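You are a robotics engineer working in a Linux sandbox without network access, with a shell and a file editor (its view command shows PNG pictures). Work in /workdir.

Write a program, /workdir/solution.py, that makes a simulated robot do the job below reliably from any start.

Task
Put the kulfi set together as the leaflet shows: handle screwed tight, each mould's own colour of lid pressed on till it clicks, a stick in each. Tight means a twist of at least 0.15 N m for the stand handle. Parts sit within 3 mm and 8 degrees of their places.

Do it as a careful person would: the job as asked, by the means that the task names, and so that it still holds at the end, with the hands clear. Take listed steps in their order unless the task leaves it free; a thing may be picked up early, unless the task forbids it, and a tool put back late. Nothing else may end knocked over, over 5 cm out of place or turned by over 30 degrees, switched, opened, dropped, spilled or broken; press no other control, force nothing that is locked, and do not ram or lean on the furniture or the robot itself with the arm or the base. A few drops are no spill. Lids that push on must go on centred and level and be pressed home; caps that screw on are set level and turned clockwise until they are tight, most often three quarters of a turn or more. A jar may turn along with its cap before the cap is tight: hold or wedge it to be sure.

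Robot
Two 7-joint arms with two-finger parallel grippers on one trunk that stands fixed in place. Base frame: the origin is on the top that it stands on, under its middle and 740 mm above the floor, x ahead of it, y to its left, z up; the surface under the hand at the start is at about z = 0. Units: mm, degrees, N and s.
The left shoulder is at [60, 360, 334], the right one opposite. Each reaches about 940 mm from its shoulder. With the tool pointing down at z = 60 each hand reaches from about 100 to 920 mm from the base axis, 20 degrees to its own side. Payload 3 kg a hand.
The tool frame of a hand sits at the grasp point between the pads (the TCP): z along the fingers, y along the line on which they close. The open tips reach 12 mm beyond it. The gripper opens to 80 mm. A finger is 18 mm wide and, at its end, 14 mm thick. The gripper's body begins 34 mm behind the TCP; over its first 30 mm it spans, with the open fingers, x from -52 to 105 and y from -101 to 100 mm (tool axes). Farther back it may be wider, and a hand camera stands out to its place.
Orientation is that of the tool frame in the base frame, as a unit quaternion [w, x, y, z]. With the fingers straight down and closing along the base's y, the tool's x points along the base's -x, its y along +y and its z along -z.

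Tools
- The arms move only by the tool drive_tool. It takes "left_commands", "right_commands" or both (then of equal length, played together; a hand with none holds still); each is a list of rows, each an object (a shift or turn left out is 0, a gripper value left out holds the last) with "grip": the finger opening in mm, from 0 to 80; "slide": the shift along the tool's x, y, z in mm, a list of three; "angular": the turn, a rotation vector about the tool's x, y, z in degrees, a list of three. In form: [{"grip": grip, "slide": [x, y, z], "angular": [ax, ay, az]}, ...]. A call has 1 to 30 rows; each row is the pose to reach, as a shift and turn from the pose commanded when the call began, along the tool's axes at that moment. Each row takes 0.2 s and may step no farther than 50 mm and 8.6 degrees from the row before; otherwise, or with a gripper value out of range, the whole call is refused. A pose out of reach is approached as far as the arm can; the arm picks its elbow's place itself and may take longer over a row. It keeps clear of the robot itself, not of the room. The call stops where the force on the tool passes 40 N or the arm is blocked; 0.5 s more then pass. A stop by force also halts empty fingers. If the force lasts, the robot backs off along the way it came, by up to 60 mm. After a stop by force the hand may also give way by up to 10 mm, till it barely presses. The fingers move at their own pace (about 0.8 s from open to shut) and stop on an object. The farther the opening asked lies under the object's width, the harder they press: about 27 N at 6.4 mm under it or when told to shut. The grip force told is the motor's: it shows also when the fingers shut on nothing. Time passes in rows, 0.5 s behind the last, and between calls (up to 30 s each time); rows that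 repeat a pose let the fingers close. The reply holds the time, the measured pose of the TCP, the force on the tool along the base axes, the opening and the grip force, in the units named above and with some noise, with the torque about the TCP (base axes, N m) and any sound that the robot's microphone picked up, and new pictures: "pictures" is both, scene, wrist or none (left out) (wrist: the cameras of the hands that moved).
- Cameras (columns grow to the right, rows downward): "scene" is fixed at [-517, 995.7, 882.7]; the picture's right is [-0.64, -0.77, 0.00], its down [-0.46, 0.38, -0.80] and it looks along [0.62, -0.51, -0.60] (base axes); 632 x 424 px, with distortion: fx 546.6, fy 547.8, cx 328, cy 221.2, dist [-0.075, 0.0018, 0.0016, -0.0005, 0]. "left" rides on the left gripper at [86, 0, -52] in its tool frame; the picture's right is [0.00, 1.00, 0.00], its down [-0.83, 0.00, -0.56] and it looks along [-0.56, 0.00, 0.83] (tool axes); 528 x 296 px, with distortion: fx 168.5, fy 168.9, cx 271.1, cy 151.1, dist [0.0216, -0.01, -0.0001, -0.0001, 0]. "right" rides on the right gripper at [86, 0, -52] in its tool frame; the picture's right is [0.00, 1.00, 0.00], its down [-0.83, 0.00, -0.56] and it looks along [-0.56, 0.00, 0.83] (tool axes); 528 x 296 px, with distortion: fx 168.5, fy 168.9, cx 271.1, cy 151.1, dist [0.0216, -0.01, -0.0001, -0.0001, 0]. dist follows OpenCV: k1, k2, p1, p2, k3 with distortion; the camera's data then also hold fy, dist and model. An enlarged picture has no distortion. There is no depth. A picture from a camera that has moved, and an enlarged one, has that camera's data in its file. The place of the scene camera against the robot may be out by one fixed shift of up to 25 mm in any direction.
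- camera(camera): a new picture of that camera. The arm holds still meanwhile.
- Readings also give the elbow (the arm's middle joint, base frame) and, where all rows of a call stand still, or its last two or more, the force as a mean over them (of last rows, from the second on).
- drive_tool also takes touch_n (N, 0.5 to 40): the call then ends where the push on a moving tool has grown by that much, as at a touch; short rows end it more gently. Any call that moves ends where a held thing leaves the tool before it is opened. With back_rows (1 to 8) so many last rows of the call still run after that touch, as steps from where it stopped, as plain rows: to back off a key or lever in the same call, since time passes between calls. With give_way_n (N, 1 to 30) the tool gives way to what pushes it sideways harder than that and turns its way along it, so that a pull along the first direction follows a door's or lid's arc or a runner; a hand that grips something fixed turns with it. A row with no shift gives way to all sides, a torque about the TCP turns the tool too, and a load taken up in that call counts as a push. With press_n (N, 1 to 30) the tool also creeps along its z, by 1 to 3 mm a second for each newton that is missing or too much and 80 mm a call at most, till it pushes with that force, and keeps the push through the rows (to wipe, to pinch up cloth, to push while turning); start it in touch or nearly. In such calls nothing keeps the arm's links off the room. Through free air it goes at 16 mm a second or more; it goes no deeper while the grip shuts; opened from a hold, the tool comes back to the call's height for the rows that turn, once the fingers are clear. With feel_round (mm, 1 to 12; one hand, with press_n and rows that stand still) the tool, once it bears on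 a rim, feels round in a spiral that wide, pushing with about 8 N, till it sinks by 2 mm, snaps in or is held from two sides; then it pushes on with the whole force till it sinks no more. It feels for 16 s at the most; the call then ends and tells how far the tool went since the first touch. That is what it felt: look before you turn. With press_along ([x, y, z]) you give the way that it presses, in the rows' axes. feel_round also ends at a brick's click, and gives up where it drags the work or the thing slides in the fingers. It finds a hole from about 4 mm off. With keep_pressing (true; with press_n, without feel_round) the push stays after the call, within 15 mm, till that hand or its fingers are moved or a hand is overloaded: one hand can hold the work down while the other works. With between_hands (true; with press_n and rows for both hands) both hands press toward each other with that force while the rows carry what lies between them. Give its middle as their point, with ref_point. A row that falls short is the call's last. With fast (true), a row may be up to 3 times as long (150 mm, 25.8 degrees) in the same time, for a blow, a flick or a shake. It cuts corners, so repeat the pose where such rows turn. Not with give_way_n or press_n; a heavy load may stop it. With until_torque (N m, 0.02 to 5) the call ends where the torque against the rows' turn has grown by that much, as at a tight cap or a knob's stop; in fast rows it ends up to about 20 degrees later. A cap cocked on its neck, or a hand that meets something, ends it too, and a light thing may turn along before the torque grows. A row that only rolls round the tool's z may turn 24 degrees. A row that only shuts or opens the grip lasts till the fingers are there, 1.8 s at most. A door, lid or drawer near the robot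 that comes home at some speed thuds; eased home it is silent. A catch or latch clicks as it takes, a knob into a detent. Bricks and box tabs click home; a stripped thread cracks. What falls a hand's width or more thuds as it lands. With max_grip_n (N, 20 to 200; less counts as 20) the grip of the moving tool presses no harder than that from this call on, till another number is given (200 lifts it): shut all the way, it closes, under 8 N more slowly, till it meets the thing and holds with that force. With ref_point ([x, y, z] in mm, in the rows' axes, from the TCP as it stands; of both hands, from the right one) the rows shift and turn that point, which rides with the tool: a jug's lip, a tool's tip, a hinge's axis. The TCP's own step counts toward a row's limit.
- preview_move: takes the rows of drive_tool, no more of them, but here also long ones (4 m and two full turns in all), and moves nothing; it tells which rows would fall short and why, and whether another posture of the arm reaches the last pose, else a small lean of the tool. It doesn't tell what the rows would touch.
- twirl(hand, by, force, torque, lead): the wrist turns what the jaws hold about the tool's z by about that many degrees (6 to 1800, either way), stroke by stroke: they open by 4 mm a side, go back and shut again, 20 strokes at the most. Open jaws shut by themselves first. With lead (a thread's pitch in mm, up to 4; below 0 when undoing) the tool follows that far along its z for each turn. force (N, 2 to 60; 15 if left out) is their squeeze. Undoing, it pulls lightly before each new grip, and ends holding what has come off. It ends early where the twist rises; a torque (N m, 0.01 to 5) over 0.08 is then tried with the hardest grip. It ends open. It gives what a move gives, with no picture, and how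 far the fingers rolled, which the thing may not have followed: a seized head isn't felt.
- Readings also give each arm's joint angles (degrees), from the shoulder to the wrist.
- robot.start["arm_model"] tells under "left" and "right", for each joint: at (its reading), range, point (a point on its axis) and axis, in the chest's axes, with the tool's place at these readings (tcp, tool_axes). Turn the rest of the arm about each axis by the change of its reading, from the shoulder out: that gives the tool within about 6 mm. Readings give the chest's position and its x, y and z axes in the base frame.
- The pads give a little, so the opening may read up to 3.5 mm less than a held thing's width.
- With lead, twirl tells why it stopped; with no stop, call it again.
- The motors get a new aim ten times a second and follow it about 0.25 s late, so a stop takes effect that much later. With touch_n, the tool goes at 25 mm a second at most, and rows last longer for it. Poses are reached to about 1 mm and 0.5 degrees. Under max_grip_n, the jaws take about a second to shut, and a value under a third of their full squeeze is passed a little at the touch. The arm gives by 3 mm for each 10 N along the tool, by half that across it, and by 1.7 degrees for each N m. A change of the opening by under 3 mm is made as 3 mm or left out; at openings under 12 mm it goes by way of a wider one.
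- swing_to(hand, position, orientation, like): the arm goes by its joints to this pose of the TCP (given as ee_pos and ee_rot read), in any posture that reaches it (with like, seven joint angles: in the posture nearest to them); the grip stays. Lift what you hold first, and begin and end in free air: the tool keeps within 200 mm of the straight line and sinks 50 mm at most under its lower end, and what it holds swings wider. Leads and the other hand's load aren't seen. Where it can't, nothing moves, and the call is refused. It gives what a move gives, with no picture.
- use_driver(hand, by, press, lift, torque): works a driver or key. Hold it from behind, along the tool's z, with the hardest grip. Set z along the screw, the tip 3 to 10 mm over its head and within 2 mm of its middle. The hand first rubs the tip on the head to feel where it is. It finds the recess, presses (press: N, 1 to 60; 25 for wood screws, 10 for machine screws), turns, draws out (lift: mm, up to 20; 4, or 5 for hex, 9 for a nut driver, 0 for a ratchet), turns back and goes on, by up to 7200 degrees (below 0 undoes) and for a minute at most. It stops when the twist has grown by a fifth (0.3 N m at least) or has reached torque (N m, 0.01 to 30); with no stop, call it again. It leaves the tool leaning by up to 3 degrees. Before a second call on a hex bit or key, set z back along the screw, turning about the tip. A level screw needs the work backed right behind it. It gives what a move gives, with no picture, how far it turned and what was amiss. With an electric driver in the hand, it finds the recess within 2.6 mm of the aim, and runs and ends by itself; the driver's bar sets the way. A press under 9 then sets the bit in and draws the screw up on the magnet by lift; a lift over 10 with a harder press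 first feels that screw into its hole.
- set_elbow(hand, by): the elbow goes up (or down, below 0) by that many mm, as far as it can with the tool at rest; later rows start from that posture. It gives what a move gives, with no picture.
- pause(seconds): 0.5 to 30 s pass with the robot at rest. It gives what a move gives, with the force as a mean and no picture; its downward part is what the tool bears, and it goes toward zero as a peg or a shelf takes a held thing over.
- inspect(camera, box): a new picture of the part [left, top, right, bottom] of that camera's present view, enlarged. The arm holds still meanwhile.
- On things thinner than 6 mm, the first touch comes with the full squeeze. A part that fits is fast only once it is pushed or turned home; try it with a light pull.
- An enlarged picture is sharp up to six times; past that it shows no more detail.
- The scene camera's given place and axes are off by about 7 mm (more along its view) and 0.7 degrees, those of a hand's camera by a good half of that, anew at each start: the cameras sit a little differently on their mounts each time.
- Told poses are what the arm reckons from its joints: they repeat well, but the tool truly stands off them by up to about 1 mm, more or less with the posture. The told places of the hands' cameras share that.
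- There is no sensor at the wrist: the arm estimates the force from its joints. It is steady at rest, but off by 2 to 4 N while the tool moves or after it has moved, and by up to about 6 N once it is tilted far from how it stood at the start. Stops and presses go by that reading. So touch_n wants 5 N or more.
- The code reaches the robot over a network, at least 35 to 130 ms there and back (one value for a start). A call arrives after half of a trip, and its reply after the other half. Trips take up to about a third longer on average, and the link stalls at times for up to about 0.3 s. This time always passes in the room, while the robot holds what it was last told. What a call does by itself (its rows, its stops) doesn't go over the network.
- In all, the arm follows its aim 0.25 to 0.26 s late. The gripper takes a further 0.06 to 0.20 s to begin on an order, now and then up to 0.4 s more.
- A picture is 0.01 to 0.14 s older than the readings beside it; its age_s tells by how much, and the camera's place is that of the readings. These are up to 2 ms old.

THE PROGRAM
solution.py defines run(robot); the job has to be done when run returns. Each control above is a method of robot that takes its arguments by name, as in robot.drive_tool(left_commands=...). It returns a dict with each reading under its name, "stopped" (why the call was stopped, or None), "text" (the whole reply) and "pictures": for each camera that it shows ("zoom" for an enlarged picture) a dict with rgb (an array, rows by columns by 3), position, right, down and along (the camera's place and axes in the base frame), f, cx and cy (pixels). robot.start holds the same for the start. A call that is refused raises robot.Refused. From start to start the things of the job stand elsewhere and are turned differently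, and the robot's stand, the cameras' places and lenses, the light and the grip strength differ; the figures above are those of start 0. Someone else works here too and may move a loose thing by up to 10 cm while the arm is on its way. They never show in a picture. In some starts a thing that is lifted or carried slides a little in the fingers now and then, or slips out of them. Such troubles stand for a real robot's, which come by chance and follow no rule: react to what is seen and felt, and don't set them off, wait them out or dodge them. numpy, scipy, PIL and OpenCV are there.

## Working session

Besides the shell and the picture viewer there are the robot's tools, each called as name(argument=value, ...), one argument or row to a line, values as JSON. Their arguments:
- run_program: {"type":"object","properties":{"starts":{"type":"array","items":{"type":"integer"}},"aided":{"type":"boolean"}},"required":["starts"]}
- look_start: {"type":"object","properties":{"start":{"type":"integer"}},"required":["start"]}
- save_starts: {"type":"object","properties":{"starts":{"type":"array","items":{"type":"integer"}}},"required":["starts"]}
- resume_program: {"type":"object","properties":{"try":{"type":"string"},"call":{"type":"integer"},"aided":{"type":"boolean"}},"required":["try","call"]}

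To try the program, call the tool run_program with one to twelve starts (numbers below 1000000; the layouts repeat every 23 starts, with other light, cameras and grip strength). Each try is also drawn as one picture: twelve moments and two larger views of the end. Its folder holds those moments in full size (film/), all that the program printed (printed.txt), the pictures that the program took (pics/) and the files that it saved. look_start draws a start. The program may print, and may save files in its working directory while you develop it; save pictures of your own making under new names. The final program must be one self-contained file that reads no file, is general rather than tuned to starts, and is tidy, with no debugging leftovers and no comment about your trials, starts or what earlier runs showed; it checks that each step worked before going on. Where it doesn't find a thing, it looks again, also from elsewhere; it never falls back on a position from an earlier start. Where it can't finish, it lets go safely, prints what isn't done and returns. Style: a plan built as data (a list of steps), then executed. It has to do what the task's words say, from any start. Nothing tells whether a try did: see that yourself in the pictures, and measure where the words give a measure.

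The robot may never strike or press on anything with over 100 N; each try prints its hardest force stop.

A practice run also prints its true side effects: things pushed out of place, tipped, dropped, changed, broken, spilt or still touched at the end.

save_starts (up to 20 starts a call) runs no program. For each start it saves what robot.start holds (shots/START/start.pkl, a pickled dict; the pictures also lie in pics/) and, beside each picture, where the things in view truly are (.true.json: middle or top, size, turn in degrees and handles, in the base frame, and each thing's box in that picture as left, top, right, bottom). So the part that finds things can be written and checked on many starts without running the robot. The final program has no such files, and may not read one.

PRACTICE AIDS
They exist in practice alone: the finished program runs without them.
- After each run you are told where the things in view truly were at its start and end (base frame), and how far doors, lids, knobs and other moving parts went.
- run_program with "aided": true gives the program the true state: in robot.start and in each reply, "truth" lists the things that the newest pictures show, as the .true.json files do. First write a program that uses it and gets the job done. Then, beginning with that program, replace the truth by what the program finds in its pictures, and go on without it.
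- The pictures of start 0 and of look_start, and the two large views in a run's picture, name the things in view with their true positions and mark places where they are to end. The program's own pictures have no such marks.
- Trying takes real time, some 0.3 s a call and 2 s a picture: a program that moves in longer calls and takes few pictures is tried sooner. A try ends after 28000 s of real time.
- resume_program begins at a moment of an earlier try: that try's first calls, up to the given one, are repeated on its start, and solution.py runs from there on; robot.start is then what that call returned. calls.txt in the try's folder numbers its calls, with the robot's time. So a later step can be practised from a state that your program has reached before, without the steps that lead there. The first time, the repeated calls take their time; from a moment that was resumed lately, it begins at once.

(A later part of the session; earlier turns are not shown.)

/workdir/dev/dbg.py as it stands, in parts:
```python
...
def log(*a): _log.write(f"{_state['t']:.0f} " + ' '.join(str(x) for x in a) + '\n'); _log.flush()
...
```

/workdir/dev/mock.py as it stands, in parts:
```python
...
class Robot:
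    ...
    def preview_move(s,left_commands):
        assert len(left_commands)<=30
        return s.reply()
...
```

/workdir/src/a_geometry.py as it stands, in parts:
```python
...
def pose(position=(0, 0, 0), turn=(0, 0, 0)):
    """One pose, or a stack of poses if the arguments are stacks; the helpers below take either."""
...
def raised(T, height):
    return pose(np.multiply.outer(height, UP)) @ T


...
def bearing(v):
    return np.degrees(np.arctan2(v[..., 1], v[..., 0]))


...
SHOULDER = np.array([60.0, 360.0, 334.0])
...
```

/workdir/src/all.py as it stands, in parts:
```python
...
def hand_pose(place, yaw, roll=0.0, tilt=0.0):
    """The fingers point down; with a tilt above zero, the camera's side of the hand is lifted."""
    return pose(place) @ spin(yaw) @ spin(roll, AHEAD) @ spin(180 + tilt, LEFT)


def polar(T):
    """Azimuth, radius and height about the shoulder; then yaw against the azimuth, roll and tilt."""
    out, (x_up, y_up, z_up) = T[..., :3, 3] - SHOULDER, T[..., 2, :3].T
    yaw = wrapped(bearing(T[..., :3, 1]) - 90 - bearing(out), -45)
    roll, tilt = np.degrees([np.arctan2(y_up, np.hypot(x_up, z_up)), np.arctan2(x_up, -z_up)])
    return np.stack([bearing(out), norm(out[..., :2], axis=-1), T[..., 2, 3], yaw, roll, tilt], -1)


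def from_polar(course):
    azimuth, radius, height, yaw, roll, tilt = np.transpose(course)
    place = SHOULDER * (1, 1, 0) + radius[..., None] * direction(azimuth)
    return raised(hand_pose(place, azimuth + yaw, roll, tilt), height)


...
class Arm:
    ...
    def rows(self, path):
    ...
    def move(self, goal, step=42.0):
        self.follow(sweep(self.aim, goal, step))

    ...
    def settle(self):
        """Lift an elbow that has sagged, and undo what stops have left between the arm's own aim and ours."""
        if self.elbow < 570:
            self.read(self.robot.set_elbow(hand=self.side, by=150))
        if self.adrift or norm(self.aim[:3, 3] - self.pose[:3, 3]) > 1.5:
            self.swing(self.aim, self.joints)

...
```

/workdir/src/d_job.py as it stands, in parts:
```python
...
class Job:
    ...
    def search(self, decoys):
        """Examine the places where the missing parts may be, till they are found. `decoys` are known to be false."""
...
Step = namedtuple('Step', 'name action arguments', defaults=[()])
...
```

```bash
cd /workdir && ls; ls runs 2>/dev/null | tail -5; cat dev/lg; cat dev/mock.py | head -150
```

```text
__pycache__
dev
old
pics
runs
shots
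solution.py
src
start0
v
035_start50
035_start61
035_start65
035_start67
035_start75
#!/bin/bash
# lg run from to [width] : log lines between two sim times
awk -v a=$2 -v b=$3 '$1>=a && $1<=b' /workdir/runs/$1/log.txt | sed -E 's/ q=\[[^]]*\]//; s/ +/ /g; s/\[ /[/g; s/ rise 0.0//; s/-0\. /0 /g; s/\. / /g; s/; the commanded pose is now the measured one//; s/\[\] //' | cut -c1-${4:-170}
"""mock.py start [seed] : run the job's logic on a perfect robot (seed: scatter strays)"""
import os, sys, pickle, time, glob; sys.path.insert(0,'/workdir/src'); sys.path.insert(0,'/workdir/dev')
import numpy as np, all as M
from all import *
np.set_printoptions(precision=0, suppress=True, linewidth=220)
N=int(sys.argv[1]); seed=int(sys.argv[2]) if len(sys.argv)>2 else 0; verbose=len(sys.argv)>3
start=pickle.load(open(f'/workdir/shots/{N}/start.pkl','rb'))
new=glob.glob(f'/workdir/runs/02[023]_start{N}/debug.pkl')
if new: St=pickle.load(open(new[0],'rb'))['stocks'][1]; V=St['views']; MOUNT=St['mount']
else: V=pickle.load(open(glob.glob(f'/workdir/runs/01[56]_start{N}/views.pkl')[0],'rb')); MOUNT=np.eye(4)
LAG=float(os.environ.get('LAG',0.4))
class Refused(Exception): pass
S=dict(t=0,job=None,width=30,step='',minclear={},cpu=0,last=time.process_time(),worst=0,rows=0)
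class Robot:
    Refused=Refused
    def __init__(s):
        s.start=start; s.T={}; s.gap={}
        for side in('left','right'):
            w,x,y,z=start[side+'_ee_rot']; s.T[side]=pose(start[side+'_ee_pos'],Rotation.from_quat((x,y,z,w)).as_rotvec(degrees=True)); s.gap[side]=80
        s.in_hand=Arm(s,'left').in_hand
    def reply(s,stopped=None,text=''):
        d=time.process_time()-S['last']; S['cpu']+=d; S['t']+=d
        if d>S['worst']: S['worst']=d; S['worst_at']=S['step']
        r=dict(stopped=stopped,text=text)
        for side in s.T:
            x,y,z,w=Rotation.from_matrix(s.T[side][:3,:3]).as_quat()
            r.update({side+'_ee_pos':s.T[side][:3,3].tolist(),side+'_ee_rot':[w,x,y,z],side+'_finger_gap':s.gap[side],side+'_joint angles':[0]*7,side+'_wrist_torque':[0,0,0],side+'_elbow':[0,0,640]})
        C=s.T['left']@s.in_hand; p=dict(start['pictures']['left'],right=C[:3,0],down=C[:3,1],along=C[:3,2],position=C[:3,3]); r['pictures']=dict(left=p,zoom=p)
        S['last']=time.process_time(); return r
    def check(s,T):
        job=S['job']; pts=moved(T,hand_skin(round(s.gap['left']))[::2]); load=job.arm.load
        for th in job.things():
            if norm(th.middle-T[:3,3])>400 or S.get('sliding') and th in job.stand.values(): continue
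            for name,p in (('hand',pts),('load',moved(T@job.arm.hold,load.shape.skin[:200]) if load else None)):
                if p is None or th is load: continue
                d=th.distance(p).min()
                if d<0.5:
                    key=(S['step'],name,str(th)); S['minclear'][key]=min(S['minclear'].get(key,9),d)
    def drive_tool(s,left_commands=None,right_commands=None,**o):
        t0=time.process_time()
        side='left' if left_commands else 'right'; rows=left_commands or right_commands; A=s.T[side]; last=np.eye(4); assert 1<=len(rows)<=30
        stopped=None; lag=A
        for row in rows:
            if 'grip' in row:
                assert 0<=row['grip']<=80
                s.gap[side]=row['grip'] or S['width']; S['t']+=1; continue
            D=pose(row['slide'],row['angular']); d=inv(last)@D; last=D
            assert norm(d[:3,3])<=50 and np.degrees(Rotation.from_matrix(d[:3,:3]).magnitude())<=8.6,(d,S['step'])
            prev=s.T[side]; s.T[side]=A@D; S['t']+=0.2; S['rows']+=1
            if side=='left':
                def mix(P,Q,f): return pose(P[:3,3]+f*(Q-P)[:3,3],(Rotation.from_matrix(P[:3,:3])*Rotation.from_rotvec(f*Rotation.from_matrix(P[:3,:3].T@Q[:3,:3]).as_rotvec())).as_rotvec(degrees=True))
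                for f in (0.5,1): lag=mix(lag,mix(prev,s.T[side],f),LAG); (f==1 or norm(d[:3,3])>15) and s.check(lag)
                if leeway(s.T[side])<-3: S['minclear'][(S['step'],'reach','')]=leeway(s.T[side])
            if 'until_torque' in o and S['job'].turned+np.degrees(Rotation.from_matrix(D[:3,:3]).magnitude())>1480: stopped='torque'; break
        S['t']+=0.6; S['last']+=time.process_time()-t0
        return s.reply(stopped)
    def preview_move(s,left_commands):
        assert len(left_commands)<=30
        return s.reply()
    def swing_to(s,hand,position,orientation,like):
        w,x,y,z=orientation; s.T[hand]=pose(position,Rotation.from_quat((x,y,z,w)).as_rotvec(degrees=True)); S['t']+=1; return s.reply()
    def camera(s,camera): return s.reply()
    def inspect(s,camera,box): return s.reply()
def push_down(self,goal,heights,force):
    heights=np.array(heights); keep=heights[heights>0.01]
    if heights.min()<=0: keep=np.r_[keep,0]
    self.drive(raised(goal,keep),touch_n=force); self.clicks+=force>=20
    return keep[-1]
Arm.push_down=push_down
look_round=Job.look_round
def lr(self,stations):
    look_round(self,stations); return [View(v[0],MOUNT,self.arm.in_hand,80) for v in V] if stations is STATIONS else []
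Job.look_round=lr
Job.measure=lambda *a,**k:True; View.shade=lambda s,t:1.0
M.fit=lambda v,t,*a:(1.0,t.T)
M.solve_mount=lambda s:(MOUNT,0)
Job.check_stock=lambda s:None; Job.search=lambda s,d:None
go=Job.go
def g(self,ways,hover=0):
    if verbose and isinstance(ways,list): L=ways
    else: L=[]
    S['carry']=True
    try: w=go(self,ways,hover); S['carry']=False
    except NoWay:
        S['carry']=False
        if verbose: print('   at',polar(self.arm.aim),'load',self.arm.load,len(L),'ways')
        for x in L[:6]: print('    ',x.thing and x.thing.middle,polar(x.T),f'{x.cost:.0f} lee {leeway(x.T):.0f} {leeway(raised(x.T,hover)):.0f}')
        raise
    S['width']=w.grip.width if w.grip else 30 if not self.arm.load else self.arm.width
    if verbose: print('    go',polar(w.T),f'cost {w.cost:.1f} rise {w.rise:.1f}',w.grip and detours(w.thing.kind,w.grip),f"t={S['t']:.0f}")
    return w
Job.go=g
sd=Job.set_down
def set_down(self,avoid=()):
    sd(self,avoid); th=self.loose[-1]; STATS['set']+=1
    if verbose: print('   set down',th,th.middle,round(lean(th.T)))
Job.set_down=set_down
rng=np.random.default_rng(seed); LOST=[]; P=float(os.environ.get('P',0.35)) if seed else 0; STATS=Counter()
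follow=Arm.follow
def fo(self,path):
    job=S['job']
    if self.load and len(path)>12 and S.get('carry') and rng.random()<P and STATS[S['step']]<2:
        STATS[S['step']]+=1
        k=rng.integers(1,len(path)); follow(self,path[:k]); th=self.load; c=th.middle
        for n in range(3000):
            k={'stick':1,'holder':0}.get(th.kind, rng.choice(3,p={'lid':(.4,.25,.35),'mould':(.1,.85,.05),'handle':(.1,.85,.05),'stick':(0,1,0),'holder':(1,0,0)}[th.kind]))
            th.T=pose(c*(1,1,0)+np.r_[rng.normal(0,(15 if k!=1 else 45)+n/20,2),0],(0,0,rng.uniform(0,360)))@th.shape.stances[k]
            if distance_to(job.things(),th.skin).min()>0.5 and job.overview.on_table(th.middle[None])[0]: break
        th.stray=True; LOST.append(th); self.load=None; robot.gap['left']=0; self.gap=0; STATS['slips']+=1
        near=sorted(job.things(),key=lambda t:t.distance(th.skin).min())[:2]
        S['stray']=f"{th} {th.middle} stance {k} head {round(th.heading)} r={norm((th.middle-SHOULDER)[:2]):.0f} near {[(t.kind,round(t.distance(th.skin).min())) for t in near]}"
        if verbose: print('  slip',S['stray'])
        raise Trouble('slip')
    follow(self,path)
Arm.follow=fo
def search(s,d): s.loose+=LOST; LOST.clear()
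Job.search=search
mr=Job.make_room
def make_room(s,th):
    STATS['room']+=1
    if verbose: print('  make room',th)
    mr(s,th)
Job.make_room=make_room
ss=Job.slide_stand
def slide(s,*a):
    S['sliding']=True; STATS['slide']+=1
    try: ss(s,*a)
    finally: S['sliding']=False
Job.slide_stand=slide
robot=Robot(); job=S['job']=Job(robot)
if os.environ.get('F'):
    for step in PLAN[:3]: step.action(job)
    st=pickle.load(open(os.environ['F'],'rb')); job.leaflet,job.block,job.stand,job.loose=st[:4]; P=0; verbose=True
    step=[s for s in PLAN if s.name==(st[7] if len(st)>7 else os.environ['STEP'])][0]
    print([(str(t),t.middle,round(lean(t.T))) for t in job.loose if t.stray]); step.action(job,*step.arguments); sys.exit()
for step in PLAN:
    S['step']=step.name; others=0
    if verbose: print(step.name)
    for failures in range(20):
        try:
            if failures: job.recover()
            step.action(job,*step.arguments); break
        except Trouble as e:
            if str(e)=='slip': continue
            others+=1
            if verbose: print('  trouble',e)
            if others==2:
                print('FAIL',N,seed,step.name,'|',e,'|',S.get('stray')); STATS['fail']+=1
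                pickle.dump((job.leaflet,job.block,job.stand,job.loose,job.arm.load,job.arm.hold,job.arm.aim,step.name),open(f'/tmp/fail_{N}_{seed}_{STATS["fail"]}.pkl','wb'))
                th=job.arm.load or [t for t in job.loose if t.stray][-1]; job.arm.load=None
```

```bash
cd /workdir && cat src/b_vision.py
```

```text
# --------------------------------------------------------------------------------------- vision

LIKELY, SURE = 0.25, 0.25  # the least likeness of a good guess, and the least quality of a good fit
EMPTY = 0.25  # a hole of a lower shade than this has no stick in it


class View:
    """A picture of the hand's camera, with the hand as it was when the picture was taken."""

    def __init__(self, picture, mount, in_hand, gap, table=None):
        self.picture, self.gap, self.table, self.matches = picture, round(gap), table, {}
        self.told = np.eye(4)
        self.told[:3] = np.transpose([picture[key] for key in ('right', 'down', 'along', 'position')])
        self.camera, self.hand = self.told @ mount, self.told @ inv(in_hand)
        self.size = np.array(picture['rgb'].shape[1::-1])

    def image(self):
        return cv2.GaussianBlur(self.picture['rgb'].astype(np.float32), (0, 0), 0.7)

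    def match(self, colour):
        """How well each pixel matches the colour (0 to 1)."""
        if colour not in self.matches:
            self.matches[colour] = colour_map(self.image, self.table, colour)
        return self.matches[colour]

    def free(self):
        """The part of the picture that the hand leaves free."""
        u, v = np.meshgrid(*(np.arange(4, side, 8) for side in self.size))
        free = self.in_sight(self.eye + 240 * self.rays(u.ravel(), v.ravel())).reshape(u.shape)
        return cv2.resize(cv2.erode(free.astype(np.float32), None), self.size.tolist())

    @property
    def eye(self):
        return self.camera[:3, 3]

    def rays(self, u, v):
        lens = self.picture
        return unit(np.stack([u - lens['cx'], v - lens['cy'], lens['f'] + 0 * u], -1)) @ self.camera[:3, :3].T

    def project(self, points):
        x, y, z = np.moveaxis(moved(inv(self.camera), points), -1, 0)
        x, y, lens = x / np.maximum(z, 1), y / np.maximum(z, 1), self.picture
        if 'dist' in lens:
            r2 = np.minimum(x * x + y * y, 4)
            stretch = 1 + r2 * (lens['dist'][0] + r2 * lens['dist'][1])
            x, y = x * stretch, y * stretch
        pixels = np.stack([lens['f'] * x + lens['cx'], lens.get('fy', lens['f']) * y + lens['cy']], -1)
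        return np.where(z[..., None] > 1, pixels, -10)

    def shows(self, points):
        pixels = self.project(points)
        return ((pixels > 3) & (pixels < self.size - 4)).all(-1)

    def sample(self, points, image, border=cv2.BORDER_CONSTANT):
        """The image's values at a 2-D array of points."""
        return cv2.remap(image, self.project(points).astype(np.float32), None, cv2.INTER_LINEAR, borderMode=border)

    def tinted(self, points, colour):
        """The picture's colours at the points, and a weight that is 1 where they match the given one."""
        image = np.dstack([self.image, self.match(colour)])
        values = self.sample(points, image, cv2.BORDER_REPLICATE)
        return values[..., :3], 0.3 + 0.7 * values[..., 3]

    def in_sight(self, points, owners=(), others=()):
        """Which points are not hidden by the hand, by the things that they lie on, or by others."""
        span = norm(self.eye - points, axis=1, keepdims=True)
        steps = np.minimum(np.r_[1:6, 7:span.max():3], span - 20)
        rays = points[:, None] + steps[..., None] * unit(self.eye - points)[:, None]
        clear = distance_to(fingers(self.gap) + PALM[:1], moved(inv(self.hand), rays)) > 1.5
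        clear &= distance_to(owners, rays) > -0.3
        for other in others:
            if other.distance(rays[::4, ::4]).min() < 20:
                clear &= other.distance(rays) > 1.2
        return clear.all(1)

    def shade(self, stick):
        """The brightness at the mouth of a stick's hole against that round it; not a number if it is hidden."""
        mouth = moved(stick.T, 33 * UP)
        if not (self.shows(mouth) and self.in_sight(mouth[None]).all()):
            return np.nan
        circles = mouth + np.multiply.outer((1.5, 10), direction(np.arange(0, 360, 30)))
        inner, outer = np.median(self.sample(circles, self.image).mean(-1), 1)
        return inner / (outer + 1)

    def outline(self, thing, others):
        """The visible edge points of a thing, and for each the direction across its edge."""
        points, tangents = thing.edges(self.eye)
        keep = self.shows(points) & self.in_sight(points, [thing], others)
        return points[keep], unit(np.cross(tangents, self.eye - points))[keep]

    def contrast(self, points, normals, colour):
        """How much of an edge of that colour the picture has at each point (0 to 1)."""
        (left, left_weight), (right, right_weight) = (self.tinted(points + s * normals, colour) for s in (-0.9, 0.9))
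        difference = norm(left - right, axis=-1)
        return difference / (difference + 15) * np.maximum(left_weight, right_weight)

    def snap(self, points, normals, colour, reach):
        """How far along each normal the picture has its edge, and how sure that is (0 to 1)."""
        step = 0.1
        offsets = np.arange(-reach - 1, reach + 1.01, step)
        colours, weights = self.tinted(points[:, None] + offsets[:, None] * normals[:, None], colour)
        slope = norm(gaussian_filter1d(colours, 0.25 / step, axis=1, order=1), axis=2) / step
        peak = slope[:, 10:-10].argmax(1) + 10
        before, top, after = (slope[np.arange(len(peak)), peak + k] for k in (-1, 0, 1))
        fraction = np.clip((before - after) / np.minimum(before - 2 * top + after, -1e-6) / 2, -1, 1)
        faint = 6 if colour == 'black' else 12
        sure = top ** 2 / (top ** 2 + faint ** 2) * (top >= np.maximum(before, after)) * weights.max(1)
        return offsets[peak] + step * fraction, sure


def fit(views, thing, others, frame, search, spread):
    """The pose near the thing's at which its edges lie on the pictures', led by the share of edges that do.

    `search` and `spread` each hold three shifts along and three turns about the axes of `frame`:
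    how far to search, and how far the thing is likely to be off.
    """
    def outlines(by):
        trial = Thing(thing.kind, frame @ pose(by[:3], by[3:]) @ inv(frame) @ thing.T)
        found = [(view, *view.outline(trial, others)) for view in views]
        return trial.T, [outline for outline in found if len(outline[1]) >= 12]

    def in_frame(found):
        _, points, normals = zip(*found)
        return moved(inv(frame), np.concatenate(points)), np.concatenate(normals) @ frame[:3, :3]

    _, seen = outlines(np.zeros(6))
    if not seen:
        return 0.0, thing.T
    levers = [1, 1, 1] + [np.radians(norm(np.cross(e, in_frame(seen)[0]), axis=1).max()) for e in np.eye(3)]
    ranges = [np.linspace(-s, s, 2 * int(np.ceil(s * lever / 1.5)) + 1) for s, lever in zip(search, levers)]
    trials = np.array(list(itertools.product(*ranges)))
    scores = []
    for batch in np.array_split(trials, len(trials) // 800 + 1):
        shifts, score = frame @ pose(batch[:, :3], batch[:, 3:]) @ inv(frame), 0
        for view, points, normals in seen:
            few = slice(None, None, len(points) // 150 + 1)
            score += view.contrast(moved(shifts, points[few]), normals[few], thing.colour).mean(1) / len(seen)
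        scores.append(score)
    doubt = 0.004 * norm(trials / spread, axis=1)
    by = trials[(np.concatenate(scores) - doubt).argmax()]

    for reach in (1.2, 0.8, 0.6):
        _, seen = outlines(by)
        if not seen:
            return 0.0, thing.T
        offsets, sure = np.hstack([view.snap(points, normals, thing.colour, reach) for view, points, normals in seen])
        points, normals = in_frame(seen)
        slopes = np.c_[normals, np.radians(np.cross(points - by[:3], normals))]
        stiffness, change = 1 / np.square(spread), np.zeros(6)
        for _ in range(6):
            misfit = offsets - slopes @ change
            weights = sure / (1 + (misfit / (reach / 3)) ** 2) * 600 / len(points)
            change = np.linalg.solve(slopes.T * weights @ slopes + np.diag(stiffness),
                                     slopes.T * weights @ offsets - stiffness * by)
        by = by + change
    quality = (sure * (abs(offsets - slopes @ change) < 0.35)).mean()
    return quality, frame @ pose(by[:3], by[3:]) @ inv(frame) @ thing.T


def solve_mount(sightings):
    """The camera's offset from its told pose, and the misfit left, from (view, pose) pairs of one standing holder."""
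    seen = []
    for view, T in sightings:
        points, normals = view.outline(Thing('holder', T), [])
        offsets, sure = view.snap(points, normals, 'white', 0.6)
        rays = points + offsets[:, None] * normals - view.eye
        planes = unit(np.cross(rays, np.cross(normals, rays))) @ view.camera[:3, :3]
        seen.append((view.told, moved(inv(T), points), planes * sure[:, None]))

    def misfit(x):
        mount, T = pose(x[:3], x[3:6]), sightings[0][1] @ pose(x[6:9], x[9:])
        gaps = [(moved(inv(told @ mount) @ T, points) * planes).sum(1) for told, points, planes in seen]
        return np.concatenate(gaps + [0.05 * x[:3], 0.3 * x[3:6], np.full(10, 0.15 * T[2, 3])])

    result = least_squares(misfit, np.zeros(12), loss='soft_l1', f_scale=0.2)
    return pose(result.x[:3], result.x[3:6]), np.quantile(abs(result.fun), 0.9)


def colour_map(image, table, colour):
    """How well each pixel matches a colour (0 to 1), judged against the table's colour."""
    red, green, blue = np.moveaxis(np.log((image + 8) / (table + 8)), -1, 0)
    u, v, light = red - green, blue - green, (red + green + blue) / 3
    yellow, plain = ramp(0.25 * light - v, 0.27, 0.38) * ramp(u, -0.4, -0.25), ramp(abs(u + v), 0.22, 0.12)
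    return {
        'pink': ramp(u + v, 0.12, 0.24),
        'green': ramp(u, -0.3, -0.5) * ramp(u + v, -0.3, -0.5),
        'yellow': yellow,
        'white': ramp(v - u, 0.16, 0.28) * ramp(light, -0.1, 0.2) * plain,
        'black': ramp(light, 0.15, -0.1) * ramp(v - u - 0.4 * light, 0.26, 0.38) * plain,
        'wood': ramp(0.4 * light - v, 0.1, 0.2) * ramp(u, -0.2, -0.12) * (1 - yellow),
        'table': ramp(abs(u), 0.16, 0.1) * ramp(abs(v - 0.2 * light), 0.14, 0.08),
    }[colour].astype(np.float32)


class Overview:
    """Wide pictures merged into level layers of colour, in which the things are looked for."""
    CELL = 3.0
    X, Y = np.meshgrid(np.arange(-300, 900, CELL), np.arange(-450, 1000, CELL), indexing='ij')

    def __init__(self, views):
        self.views = views
        floor = self.points(0)[150:290:4, 120:390:4]
        self.table = np.median(np.concatenate([view.sample(floor, view.image)[view.shows(floor)] for view in views]), 0)
        for view in views:
            view.table = self.table
        self.layers = {}

    def points(self, z):
        return np.stack([self.X, self.Y, z + 0 * self.X], -1)

    def layer(self, z, colour):
        if (z, colour) not in self.layers:
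            total = sum(view.sample(self.points(z), np.dstack([view.match(colour) * view.free, view.free]))
                        for view in self.views)
            self.layers[z, colour] = total[..., 0] / (total[..., 1] + 0.3)
        return self.layers[z, colour]

    def match(self, thing, heights):
        """For each cell, how well the thing would fit there: its colour inside it, and none around it."""
        cells = int(norm(thing.shape.bounds, axis=1).max() / self.CELL) + 6
        x, y = self.CELL * np.mgrid[-cells:cells + 1, -cells:cells + 1]
        score = 0
        for z in heights:
            inside = thing.distance(np.stack([x, y, z + 0 * x], -1)) < 0
            gap = self.CELL * cv2.distanceTransform((~inside).astype(np.uint8), cv2.DIST_L2, 5)
            around = (gap > 3.5) & (gap < 13)
            kernel = (inside / inside.sum() - around / around.sum()).astype(np.float32)
            score = score + cv2.filter2D(self.layer(z, thing.colour), -1, kernel)
        return score / len(heights)

    def likeness(self, thing):
        """How well the thing's silhouette is filled with its colour, and its surround is not (0 to 1)."""
        total = seen = 0
        for view in self.views:
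            skin = thing.skin
            u, v = view.project(skin[view.shows(skin)]).round().astype(int).T
            inside = np.zeros(view.free.shape, np.uint8)
            inside[v, u] = 1
            inside = cv2.morphologyEx(inside, cv2.MORPH_CLOSE, None)
            around = cv2.dilate(inside, None, iterations=4) > cv2.dilate(inside, None)
            if len(u) > 0.7 * len(skin) and view.free[v, u].mean() > 0.7:
                colour = view.match(thing.colour) * view.free
                total += colour[inside > 0].mean() * (1 - colour[around].mean()) ** 2
                seen += 1
        return total / (seen + 0.2)

    def guesses(self, kind, colour, stances, heights, taken):
        """The few places, clear of what is `taken`, where such a thing fits best; each with its likeness."""
        scores = np.array([self.match(Thing(kind, T, colour), heights) for T in stances])
        best = scores.max(0) * (self.bare(150) > 0.25)
        found = []
        for _ in range(40):
            i, j = np.unravel_index(best.argmax(), best.shape)
            if len(found) == 8 or best[i, j] < 0.12:
                break
            thing = Thing(kind, pose((self.X[i, j], self.Y[i, j], 0)) @ stances[scores[:, i, j].argmax()], colour)
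            if not overlaps(thing, taken):
                found.append((self.likeness(thing), thing))
            best[np.hypot(self.X - self.X[i, j], self.Y - self.Y[i, j]) < 25] = 0
        return found

    def bare(self, radius):
        """For each cell, the share of bare table within `radius` of it."""
        kernel = disc(radius / self.CELL).astype(np.float32)
        return cv2.filter2D(self.layer(2, 'table'), -1, kernel / kernel.sum())

    def inset(self):
        """For each cell, how far it lies inside the part of the table that is surely clear of its edge."""
        hull = cv2.convexHull(np.argwhere(self.bare(90) > 0.8)[:, ::-1].astype(np.int32))
        inside = cv2.fillConvexPoly(np.zeros(self.X.shape, np.uint8), hull, 1)
        return self.CELL * cv2.distanceTransform(inside, cv2.DIST_L2, 5)

    def on_table(self, points):
        cells = ((points[:, :2] - (self.X[0, 0], self.Y[0, 0])) / self.CELL).astype(int)
        return self.bare(150)[tuple(np.clip(cells, 0, np.array(self.X.shape) - 1).T)] > 0.25


class Hunt:
    """Looks for a part in any pose: the one in which its colour fills its outline in all views, and no more."""

    def __init__(self, kind, colour, views, others):
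        self.kind, self.colour, self.others = kind, colour, others
        self.random, shape = np.random.default_rng(0), SHAPES[kind]
        self.centre, skin = pose(shape.bounds.mean(0)), shape.skin[:60]
        probes = np.concatenate([skin + depth * shape.outward(skin) for depth in (-1.5, 3)])
        self.probes = moved(inv(self.centre), probes)
        self.evidence = [self.weigh(view) for view in views]

    def weigh(self, view):
        """For each pixel: how far off the known things are, the match of colour, the way to unexplained colour."""
        depth, explained = np.full(view.size[::-1], 2000, np.float32), np.zeros(view.size[::-1], np.float32)
        for thing in self.others:
            skin = thing.skin[view.shows(thing.skin)]
            u, v = view.project(skin).round().astype(int).T
            np.minimum.at(depth, (v, u), norm(skin - view.eye, axis=1).astype(np.float32))
            if thing.colour in (self.colour, None):
                explained[v, u] = 1
        scale = view.picture['f'] / view.eye[2]
        depth = cv2.erode(depth, None, iterations=int(np.ceil(1.3 * scale))) * (view.free > 0.5)
        explained = cv2.dilate(explained, None, iterations=int(np.ceil(3 * scale))) + (view.free < 0.5)
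        match = view.match(self.colour) * np.where(explained, 0.7, 1)
        way = cv2.distanceTransform((match < 0.75).astype(np.uint8), cv2.DIST_L2, 3).clip(0, 999) / scale
        return view, np.dstack([depth, match, way]).astype(np.float32)

    def scores(self, frames, blur):
        if len(frames) > 1000:
            return np.concatenate([self.scores(half, blur) for half in np.array_split(frames, 2)])
        points, total = moved(frames, self.probes), 0
        for view, maps in self.evidence:
            depth, match, way = np.moveaxis(view.sample(points, maps), -1, 0)
            match = np.maximum(match, np.exp(-way / blur))
            inside, around = np.split(np.where(norm(points - view.eye, axis=-1) > depth + 4, 0.6, match), 2, axis=1)
            total += 2 * inside.mean(1) - around.mean(1)
        return total / len(self.evidence) + 0.03 * np.minimum(points[:, :60, 2].min(1), 0)

    def seeds(self, count, allowed):
        """Frames turned any way, on the rays through unexplained colour; half of them near the table."""
        places = []
        for view, maps in self.evidence:
            v, u = np.nonzero(maps[..., 1] > 0.75)
            if len(u):
                rays = view.rays(*self.random.choice(np.c_[u, v], 4 * count).T)
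                heights = self.random.uniform(0, self.random.choice((22, 150), len(rays)))
                points = view.eye + rays * ((heights - view.eye[2]) / np.minimum(rays[:, 2], -0.1))[:, None]
                places += list(points[allowed(points)][:count // len(self.evidence)])
        places = np.reshape(places, (-1, 3))
        return pose(places, Rotation.random(len(places), self.random).as_rotvec(degrees=True))

    def has_room(self, thing):
        """Whether the thing could be there. Only the block is solid; the other things may hold part of it."""
        blocks = [other for other in self.others if other.kind == 'block']
        return distance_to(self.others, thing.middle) > -2 and np.min(distance_to(blocks, thing.skin)) > -5

    def guesses(self, allowed):
        """The few poses that fit best, as things, from places for which `allowed` holds."""
        frames = self.seeds(5000, allowed)
        if not len(frames):
            return []
        scores, lever = self.scores(frames, 10), np.radians(norm(self.probes, axis=1).max())
        for k, step in enumerate(np.geomspace(14, 0.6, 20)):
            frames = frames[np.argsort(-scores)[:max(24, 120 - 12 * k)]]
            noise = step * self.random.normal(size=(24, 6)) * self.random.random((24, 1))
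            noise[0] = 0
            trials = frames[:, None] @ pose(noise[:, :3], noise[:, 3:] / lever)
            scores = self.scores(trials.reshape(-1, 4, 4), 0.7 * step).reshape(len(frames), -1)
            frames, scores = trials[np.arange(len(frames)), scores.argmax(1)], scores.max(1)
        found = []
        for k in np.argsort(-scores):
            thing = Thing(self.kind, frames[k] @ inv(self.centre), self.colour)
            alike = any(thing.resembles(other) and abs(thing.T[:3, 2] @ other.T[:3, 2]) > 0.94 for other in found)
            if scores[k] > max(0.72, scores.max() - 0.2) and not alike and self.has_room(thing):
                found.append(thing)
        return found[:4]


def identify(guess, views, others):
    """The part as it truly lies, from enlarged pictures of where it is guessed to be; None if they don't show it."""
    if not views:
        return None
    kind, colour, shape = guess.kind, guess.colour, guess.shape
    hunted = Hunt(kind, colour, views, others).guesses(lambda points: norm(points - guess.middle, axis=1) < 80)
    trials = [guess.T] + [thing.T @ end for thing in hunted for end in shape.stances[:1 if kind == 'stick' else 3:2]]
    turn, twist, centre = 300 / max(shape.bounds.max(), 40), 4 * (kind == 'holder'), pose(shape.height / 2 * UP)
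    quality, T = max((fit(views, Thing(kind, T, colour), others, T @ centre, (1.5, 1.5, 3, turn, turn, twist),
                          (3, 3, 3, turn, turn, twist + 0.01)) for T in trials), key=lambda result: result[0])
    thing = Thing(kind, T, colour)
    rest_on_table(thing)
    return thing if quality >= (0.46 if kind == 'stick' else SURE) else None  # any straight edge fits half a stick
```

```bash
cd /workdir && wc -l runs/035_start61/log.txt; grep -n -i "other arm\|no way\|Trouble" runs/035_start61/log.txt | cut -c1-260 | head -20; cat runs/035_start61/printed.txt | tail -12 | cut -c1-200; sed -n 150,200p dev/mock.py; cat dev/dbg.py
```

```text
737 runs/035_start61/log.txt
325:1030   preview  short: row 15 (row 15: the arm would meet the other arm; short by 10.0 mm and 0.0 degrees; no clear posture reaches the last pose from here; it does with the tool turned by [3.0, 15.0, 0.0] degrees about the base axes)
326:1030   preview  short: row 19 (row 19: the arm would meet the other arm; short by 24.0 mm and 1.0 degrees; no clear posture reaches the last pose from here; it does with the tool turned by [3.0, 15.0, 0.0] degrees about the base axes)
327:1030   preview  short: row 15 (row 15: the arm would meet the other arm; short by 10.0 mm and 1.0 degrees; no clear posture reaches the last pose from here; it does with the tool turned by [-8.0, -13.0, 0.0] degrees about the base axes)
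328:1030   preview  short: row 21 (row 21: the arm would meet the other arm; short by 24.0 mm and 1.0 degrees; no clear posture reaches the last pose from here; it does with the tool turned by [-8.0, -13.0, 0.0] degrees about the base axes)
329:1030   preview  short: row 15 (row 15: the arm would meet the other arm; short by 10.0 mm and 0.0 degrees; no clear posture reaches the last pose from here; it does with the tool turned by [-9.0, -12.0, 0.0] degrees about the base axes)
330:1030   preview  short: row 17 (row 17: the arm would meet the other arm; short by 24.0 mm and 1.0 degrees; no clear posture reaches the last pose from here; it does with the tool turned by [-9.0, -12.0, 0.0] degrees about the base axes)
331:1030   preview  short: row 10 (row 10: the arm would meet the other arm; short by 4.0 mm and 1.0 degrees; no clear posture reaches the last pose from here; it does with the tool turned by [-14.0, 5.0, 0.0] degrees about the base axes)
332:1030   preview  short: row 18 (row 18: the arm would meet the other arm; short by 52.0 mm and 6.0 degrees; no clear posture reaches the last pose from here; it does with the tool turned by [-14.0, 5.0, 0.0] degrees about the base axes)
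337:1050   preview  short: row 3 (row 3: the arm would meet the other arm; short by 3.0 mm and 0.0 degrees; another posture of the arm reaches the last pose)
338:1050   preview  short: row 2 (row 2: the arm would meet the other arm; short by 7.0 mm and 0.0 degrees; another posture of the arm reaches the last pose)
339:1050   preview  short: row 3 (row 3: the arm would meet the other arm; short by 3.0 mm and 0.0 degrees; another posture of the arm reaches the last pose)
343:1055   preview  short: row 2 (row 2: the arm would meet the other arm; short by 5.0 mm and 0.0 degrees; another posture of the arm reaches the last pose)
344:1055   preview  short: row 2 (row 2: the arm would meet the other arm; short by 7.0 mm and 0.0 degrees; another posture of the arm reaches the last pose)
345:1055   preview  short: row 2 (row 2: the arm would meet the other arm; short by 5.0 mm and 0.0 degrees; another posture of the arm reaches the last pose)
346:1055   preview  short: row 2 (row 2: the arm would meet the other arm; short by 7.0 mm and 0.0 degrees; another posture of the arm reaches the last pose)
347:1055   preview  short: row 2 (row 2: the arm would meet the other arm; short by 5.0 mm and 0.0 degrees; another posture of the arm reaches the last pose)
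348:1055   preview  short: row 2 (row 2: the arm would meet the other arm; short by 7.0 mm and 0.0 degrees; another posture of the arm reaches the last pose)
349:1055   preview  short: row 2 (row 2: the arm would meet the other arm; short by 5.0 mm and 0.0 degrees; another posture of the arm reaches the last pose)
350:1055   preview  short: row 1 (row 1: the arm would meet the other arm; short by 5.0 mm and 0.0 degrees; another posture of the arm reaches the last pose)
351:1055   preview  short: row 2 (row 2: the arm would meet the other arm; short by 5.0 mm and 0.0 degrees; another posture of the arm reaches the last pose)
slide the base clear of the arm: the stand is not where it was
put a stick in lid 5: the arm stopped: fell short
put a stick in lid 5: there is no way there
put a stick in lid 5: there is no way there
put a stick in lid 5: there is no way there
put a stick in lid 5: there is no way there
put a stick in lid 5: there is no way there
put a stick in lid 5: there is no way there
put a stick in lid 5: there is no way there
there is no way there
there is no way there
Not done: put a stick in lid 5; put a stick in lid 6; take the hand clear
                th=job.arm.load or [t for t in job.loose if t.stray][-1]; job.arm.load=None
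                if th in job.loose: job.loose.remove(th)
                th.T=next(job.free_spots(th.middle,60,()))@th.shape.stances[th.kind=='stick']; job.loose.append(th)
                job.arm.aim=robot.T['left']=from_polar(STATIONS[2])
            if others==4: print('GIVE UP',N,seed,step.name,e); sys.exit()
    if 'calibrate' in step.name and job.missing(): print('missing',job.missing())
bad={k:round(float(v),1) for k,v in S['minclear'].items() if not (k[1]=='load' and (v>-3.5 or 'press' in k[0] and 'mould' in k[2] and v>-10.2 or 'put a' in k[0] and k[2]=='block' or 'put a' in k[0] and k[2].split()[0]==PATTERN[int(k[0][-1])-1] or 'seat the' in k[0] and k[2]=='base' or 'start the' in k[0] and k[2] in ('base','holder'))) and not (k[1]=='hand' and k[2] in('handle',) and 'handle' in k[0]) and not (k[1]=='hand' and k[2] in('base','holder') and 'slide' in k[0]) and not (k[1]=='hand' and k[2]=='handle' and v>-4)}
print(N,f"t={S['t']:.0f} cpu={S['cpu']:.0f} worst {S['worst']:.1f} at {S['worst_at']} rows {S['rows']} stand {job.stand['base'].place}",{k:STATS[k] for k in('slips','set','room','slide','fail')},bad)


# ======== development diagnostics
import re, pickle, time, traceback
np.set_printoptions(precision=1, suppress=True, linewidth=220)
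_log = open('log.txt', 'w'); _state = dict(t=0, n=0, truth=None, cpu=time.process_time(), own=0.0, worst=0); _fits = []; _stocks = []; _exams = []
_print = print
def log(*a): _log.write(f"{_state['t']:.0f} " + ' '.join(str(x) for x in a) + '\n'); _log.flush()
def print(*a): log('PRINT', *a); _print(*[str(x)[:160] for x in a])
_NAME = {'base':'kulfi stand base','holder':'mould holder','mould':'kulfi mould','lid':'mould lid','handle':'stand handle','stick':'bamboo stick'}
class _Robot:
    def __init__(s, r): s._r = r; s.start = r.start; s.Refused = r.Refused; s.last = time.process_time()
    def __getattr__(s, name):
        f = getattr(s._r, name)
        def call(**kw):
            think = time.process_time() - s.last; _state['own'] += think
            if think > 6: log(f'  think {think:.0f}s before', name)
            try: r = f(**kw)
            except s.Refused as e: log('REFUSED', name, e); raise
            finally: s.last = time.process_time()
            _state['n'] += 1; _state['t'] = r.get('time_s', _state['t'])
            if name in ('camera', 'inspect'): _state['truth'] = r.get('truth')
            heard = [l for l in r['text'].split('\n') if l.startswith('heard')]
            if r.get('stopped') or heard: log(f"  #{_state['n']} stop", re.sub(r'stopped in | .left hand.|the force on the tool changed by as much as was asked.*', '', str(r.get('stopped')))[:120], heard, 'z', r['left_ee_pos'][2], 'F', r['left_force'], 'gap', r['left_finger_gap'])
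            elif name == 'drive_tool' and norm(r['left_force']) > 9: log(f"  #{_state['n']} force", r['left_force'], 'twist', r['left_wrist_torque'][2], 'grip', r['left_grasp_force'], 'z', r['left_ee_pos'][2])
            if name == 'preview_move' and 'fall short' in r['text']: log('  preview', re.sub(r'(, \d+)+ ', ' ', r['text'])[20:260].replace('\n', ' '))
            if name == 'drive_tool' and re.search('short|reach|body', r['text']): log('  text', r['text'][:400].replace('\n', ' '))
            return r
        return call
def _truth(kind, T):
    L = _state['truth']
    if not L or kind not in _NAME: return ''
    c = moved(T, SHAPES[kind].bounds.mean(0)); L = [t for t in L if t['name'] == _NAME[kind]]
    if not L: return ''
    t = min(L, key=lambda t: norm(t['centre'] - c))
    if norm(t['centre'] - c) > 25: return ''
    return f"| err {c - t['centre']} tilt {t['tilt']}/{lean(T):.0f}" + (f" yaw {wrapped(bearing(T[:3,0]) - t['yaw'], 0, 60):.1f}" if kind in ('base', 'holder') else '')
def _pack(v): return dict(picture=v.picture, gap=v.gap, table=v.table, camera=v.camera, hand=v.hand)
def _say(t): return f"{t} {t.middle.round().astype(int)} lean {lean(t.T):.0f}" if t else 'None'
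_fit = fit
def fit(views, thing, others, frame, search, spread):
    T0 = thing.T; q, T = _fit(views, thing, others, frame, search, spread)
    d = inv(frame) @ T @ inv(T0) @ frame; k = len(_fits)
    _fits.append(dict(n=_state['n'], views=[_pack(v) for v in views], thing=(thing.kind, T0, thing.colour), after=T, others=[(t.kind, t.T) for t in others], frame=frame, search=search, spread=spread, q=q))
    log(f"  fit{k} #{_state['n']} {thing} q={q:.2f} d={d[:3,3]} {Rotation.from_matrix(d[:3,:3]).as_rotvec(degrees=True)} {_truth(thing.kind, T)}")
    return q, T
_identify = identify
def identify(guess, views, others):
    _exams.append(dict(n=_state['n'], guess=(guess.kind, guess.T, guess.colour), views=[_pack(v) for v in views], others=[(t.kind, t.T, t.colour) for t in others], truth=_state['truth']))
    r = _identify(guess, views, others); log(f'  identify{len(_exams) - 1}', _say(guess), len(views), 'views ->', _say(r)); return r
def _wrap(cls, name, text):
    f = getattr(cls, name)
    def g(self, *a, **k):
        r = f(self, *a, **k); log(' ', name, text(self, r, *a)); return r
    setattr(cls, name, g)
_wrap(Job, 'go', lambda s, r, *a: f"{polar(r.T).round().astype(int)} cost {r.cost:.1f} rise {r.rise:.1f} q={np.round(s.arm.joints).astype(int)} e{s.arm.elbow:.0f}")
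_wrap(Job, 'set_down', lambda s, r, *a: _say(s.loose[-1]))
_wrap(Arm, 'descend', lambda s, r, *a: f'{r:.1f}')
_wrap(Job, 'take_hold', lambda s, r, *a: f'{_say(r.thing)} gap {s.arm.gap} moves {detours(r.thing.kind, r.grip)}')
_wrap(Job, 'turn_handle', lambda s, r, *a: f'firm {r} turned {s.turned:.0f}')
_wrap(Job, 'make_room', lambda s, r, *a: _say(a[0]))
_wrap(Job, 'work_spot', lambda s, r, *a: f'{r[0]} {[str(t) for t in r[1]]} leaflet {s.leaflet.distance(r[0]):.0f}')
_solve = solve_mount
def solve_mount(sightings):
    T, e = _solve(sightings); log('  mount', T[:3, 3], Rotation.from_matrix(T[:3,:3]).as_rotvec(degrees=True).round(2).tolist(), f'misfit {e:.2f}'); return T, e
def _stock(s, r, *a):
    _stocks.append(dict(n=_state['n'], views=[(v.picture, v.gap) for v in s.overview.views], mount=s.arm.mount, in_hand=s.arm.in_hand, things=[(t.kind, t.T, t.colour) for t in s.things()], truth=_state['truth']))
    return f'{len(_stocks) - 1} missing {dict(s.missing())} ' + ' '.join(f"{t.kind[0]}{(t.colour or '-')[0]}({t.middle[0]:.0f},{t.middle[1]:.0f}{',L' if lean(t.T) > 30 else ''})" for t in s.things()[len(FIXTURES):] if t.kind != 'stick' and (t not in s.stand.values() or t.kind == 'base'))
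_wrap(Job, 'take_stock', _stock); _wrap(Job, 'check_stock', _stock)
def _step(step):
    def action(job, *a):
        log(f"STEP #{_state['n']}", step.name, f"cpu {_state['own']:.0f}"); return step.action(job, *a)
    return Step(step.name, action, step.arguments)
if 'SCENARIO' in globals(): PLAN = SCENARIO(PLAN)
PLAN = [_step(s) for s in PLAN][:STOP_AFTER]
_run = run
def run(robot):
    try: _run(_Robot(robot))
    except Exception: log(traceback.format_exc()); raise
    finally: pickle.dump(dict(fits=_fits, stocks=_stocks, exams=_exams), open('debug.pkl', 'wb'))
```

```bash
cd /workdir && sed -n 300,345p runs/035_start61/log.txt | cut -c1-230; grep -h "would meet" runs/03[2345]*/log.txt | sed -E 's/.*would meet/would meet/; s/;.*//' | sort | uniq -c; grep -l "meet the other arm" runs/03[2345]*/log.txt
```

```text
932   descend -1.5
935   take_hold stick [120 -99  67] lean 0 gap 5.4 moves 0
942   go [-35 452 115  -7   0   0] cost 1.6 rise 17.7 q=[-79  21 115 143 -25  49  12] e642
942   fit83 #556 green lid q=0.78 d=[-0.2  0.5 -0.3] [ 0.  0. -0.] 
953   descend 17.4
955   fit84 #563 stick q=0.80 d=[-0.3  0.4 -0.1] [ 1. -0.  0.] 
955 STEP #563 put a stick in lid 3 cpu 61
960   go [-84 494 109 -13   0   0] cost 184.4 rise 0.0 q=[-40 -11 126 138  15  36 -24] e636
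962   fit85 #567 block q=0.83 d=[ 0.5 -0.2 -0.2] [ 0.  -0.  -0.2] 
968   descend -1.2
971   take_hold stick [ 110 -132   67] lean 0 gap 5.4 moves 0
979   go [-28 438 116  28   0   0] cost 2.0 rise 16.5 q=[-38 -27  66 145  32  52   4] e631
979   fit86 #575 yellow lid q=0.75 d=[-1.4  0.4 -0.2] [ 0.  0. -0.] 
990   descend 16.4
992   fit87 #582 stick q=0.68 d=[-0.6 -0.5 -0.1] [0.2 0.5 0. ] 
992 STEP #582 put a stick in lid 4 cpu 63
998   go [-86 526 108 -13   0   0] cost 184.8 rise 0.0 q=[-41 -18 127 131  22  40 -28] e620
999   fit88 #586 block q=0.91 d=[ 0.6 -0.6 -0.6] [ 0.  -0.  -0.1] 
1006   descend -1.0
1008   take_hold stick [ 101 -165   66] lean 0 gap 5.4 moves 0
1017   go [-26 384 116 -76   0   0] cost 2.4 rise 18.2 q=[-95  39 120 153 -41  57 -45] e606
1017   fit89 #594 pink lid q=0.65 d=[-0.1 -0.  -0.2] [ 0. -0. -0.] 
1027   descend 18.7
1030   fit90 #601 stick q=0.79 d=[ 0.1  0.5 -0.1] [ 1.2 -0.3  0. ] 
1030 STEP #601 put a stick in lid 5 cpu 65
1030   preview  short: row 15 (row 15: the arm would meet the other arm; short by 10.0 mm and 0.0 degrees; no clear posture reaches the last pose from here; it does with the tool turned by [3.0, 15.0, 0.0] degrees about the base a
1030   preview  short: row 19 (row 19: the arm would meet the other arm; short by 24.0 mm and 1.0 degrees; no clear posture reaches the last pose from here; it does with the tool turned by [3.0, 15.0, 0.0] degrees about the base a
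1030   preview  short: row 15 (row 15: the arm would meet the other arm; short by 10.0 mm and 1.0 degrees; no clear posture reaches the last pose from here; it does with the tool turned by [-8.0, -13.0, 0.0] degrees about the base
1030   preview  short: row 21 (row 21: the arm would meet the other arm; short by 24.0 mm and 1.0 degrees; no clear posture reaches the last pose from here; it does with the tool turned by [-8.0, -13.0, 0.0] degrees about the base
1030   preview  short: row 15 (row 15: the arm would meet the other arm; short by 10.0 mm and 0.0 degrees; no clear posture reaches the last pose from here; it does with the tool turned by [-9.0, -12.0, 0.0] degrees about the base
1030   preview  short: row 17 (row 17: the arm would meet the other arm; short by 24.0 mm and 1.0 degrees; no clear posture reaches the last pose from here; it does with the tool turned by [-9.0, -12.0, 0.0] degrees about the base
1030   preview  short: row 10 (row 10: the arm would meet the other arm; short by 4.0 mm and 1.0 degrees; no clear posture reaches the last pose from here; it does with the tool turned by [-14.0, 5.0, 0.0] degrees about the base a
1030   preview  short: row 18 (row 18: the arm would meet the other arm; short by 52.0 mm and 6.0 degrees; no clear posture reaches the last pose from here; it does with the tool turned by [-14.0, 5.0, 0.0] degrees about the base 
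1038   go [-87 558 108  -3   0  -9] cost 187.0 rise 0.0 q=[ 30  23  55 130 -34  32  21] e607
1039   fit91 #613 block q=0.95 d=[ 0.5 -0.9  0.8] [-0.   0.   0.1] 
1046   descend -1.5
1048   take_hold stick [  91 -199   67] lean 0 gap 5.1 moves 0
1050   preview  short: row 3 (row 3: the arm would meet the other arm; short by 3.0 mm and 0.0 degrees; another posture of the arm reaches the last pose)
1050   preview  short: row 2 (row 2: the arm would meet the other arm; short by 7.0 mm and 0.0 degrees; another posture of the arm reaches the last pose)
1050   preview  short: row 3 (row 3: the arm would meet the other arm; short by 3.0 mm and 0.0 degrees; another posture of the arm reaches the last pose)
1054   text time_s: 1053.5 left_ee_pos: [91.2, -198.6, 181.6] left_ee_rot: [0.055, 0.704, 0.706, -0.056] left_force: [2.4, 2.6, -3.4] left_wrist_torque: [-0.31, 0.12, -0.1] left_finger_gap: 5.4 left_grasp_force: 22.4 left_joint an
1054 PRINT put a stick in lid 5: the arm stopped: fell short
1055   text time_s: 1055.3 left_ee_pos: [91.1, -198.6, 182.5] left_ee_rot: [0.056, 0.704, 0.706, -0.055] left_force: [1.9, 3.2, -3.2] left_wrist_torque: [-0.34, 0.09, -0.09] left_finger_gap: 5.4 left_grasp_force: 21.7 left_joint a
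1055   preview  short: row 2 (row 2: the arm would meet the other arm; short by 5.0 mm and 0.0 degrees; another posture of the arm reaches the last pose)
1055   preview  short: row 2 (row 2: the arm would meet the other arm; short by 7.0 mm and 0.0 degrees; another posture of the arm reaches the last pose)
1055   preview  short: row 2 (row 2: the arm would meet the other arm; short by 5.0 mm and 0.0 degrees; another posture of the arm reaches the last pose)
      6 would meet the o
      3 would meet the ot
    389 would meet the other arm
      1 would meet the r
      1 would meet the robo
     42 would meet the robot's body
runs/035_start61/log.txt
```

```bash
cd /workdir && ls dev; cat > dev/sc_other.py <<'EOF'
def probe(job):
    arm = job.arm
    r = job.robot.pause(seconds=0.5)
    log('right', r['right_elbow'], r['right_joint angles'], r['right_ee_pos'])
    arm.move(from_polar((0, 400, 330, 0, 0, 0)))
    arm.move(from_polar((-55, 480, 330, 0, 0, 0)))
    arm.settle()
    for x, y in ((91, -199), (80, -231), (130, -231), (180, -260), (40, -200), (100, -170), (200, -320), (230, -360)):
        for tilt in (-27, -9, 0, 18, 36):
            out = []
            for yaw in (-60, 0, 60):
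                az = bearing(np.array([x, y, 0]) - SHOULDER)
                T = hand_pose(np.array([x, y, 100.]), az + yaw, 0, tilt)
                a = from_polar(np.r_[-55, 480, 100, polar(T)[3:]])
                b = pose((x + 60, y + 70, 100)) @ hand_pose((0, 0, 0), az + yaw, 0, tilt)
                path = [raised(a, 120), a, b] + list(raised(T, np.arange(0, 260, 10.)))
                text = job.robot._r.preview_move(left_commands=arm.rows(path))['text']
                m = re.search(r'row (\d+): ([^;]*);', text) if 'fall short' in text else None
                out.append(f'{100 + 10 * (int(m[1]) - 4)}:{m[2][-9:]}' if m else 'ok')
            log('probe', x, y, 'tilt', tilt, out)
def SCENARIO(plan): return [plan[0], Step('probe', probe)]
EOF
dev/build 99 dev/sc_other.py
```

```text
b1.py
build
dbg.py
e1.py
e10.py
e2.py
e3.py
e4.py
e5.py
e6.py
e7.py
e8.py
e9.py
ed.py
g1.py
g2.py
grid.py
h1.py
held.py
last
ld.py
leaf.py
lg
lib0.py
m1.py
m19.pkl
m2.py
m3.py
m4.py
mock.py
mockall
mont.py
plan.py
ranges.py
refit.py
sc_drop.py
sc_pole.py
sc_resume.py
sf.py
show
show2
st.py
sv.py
t1.py
t2.py
tblock.py
tload.py
vis0.py
1784 src/all.py
```

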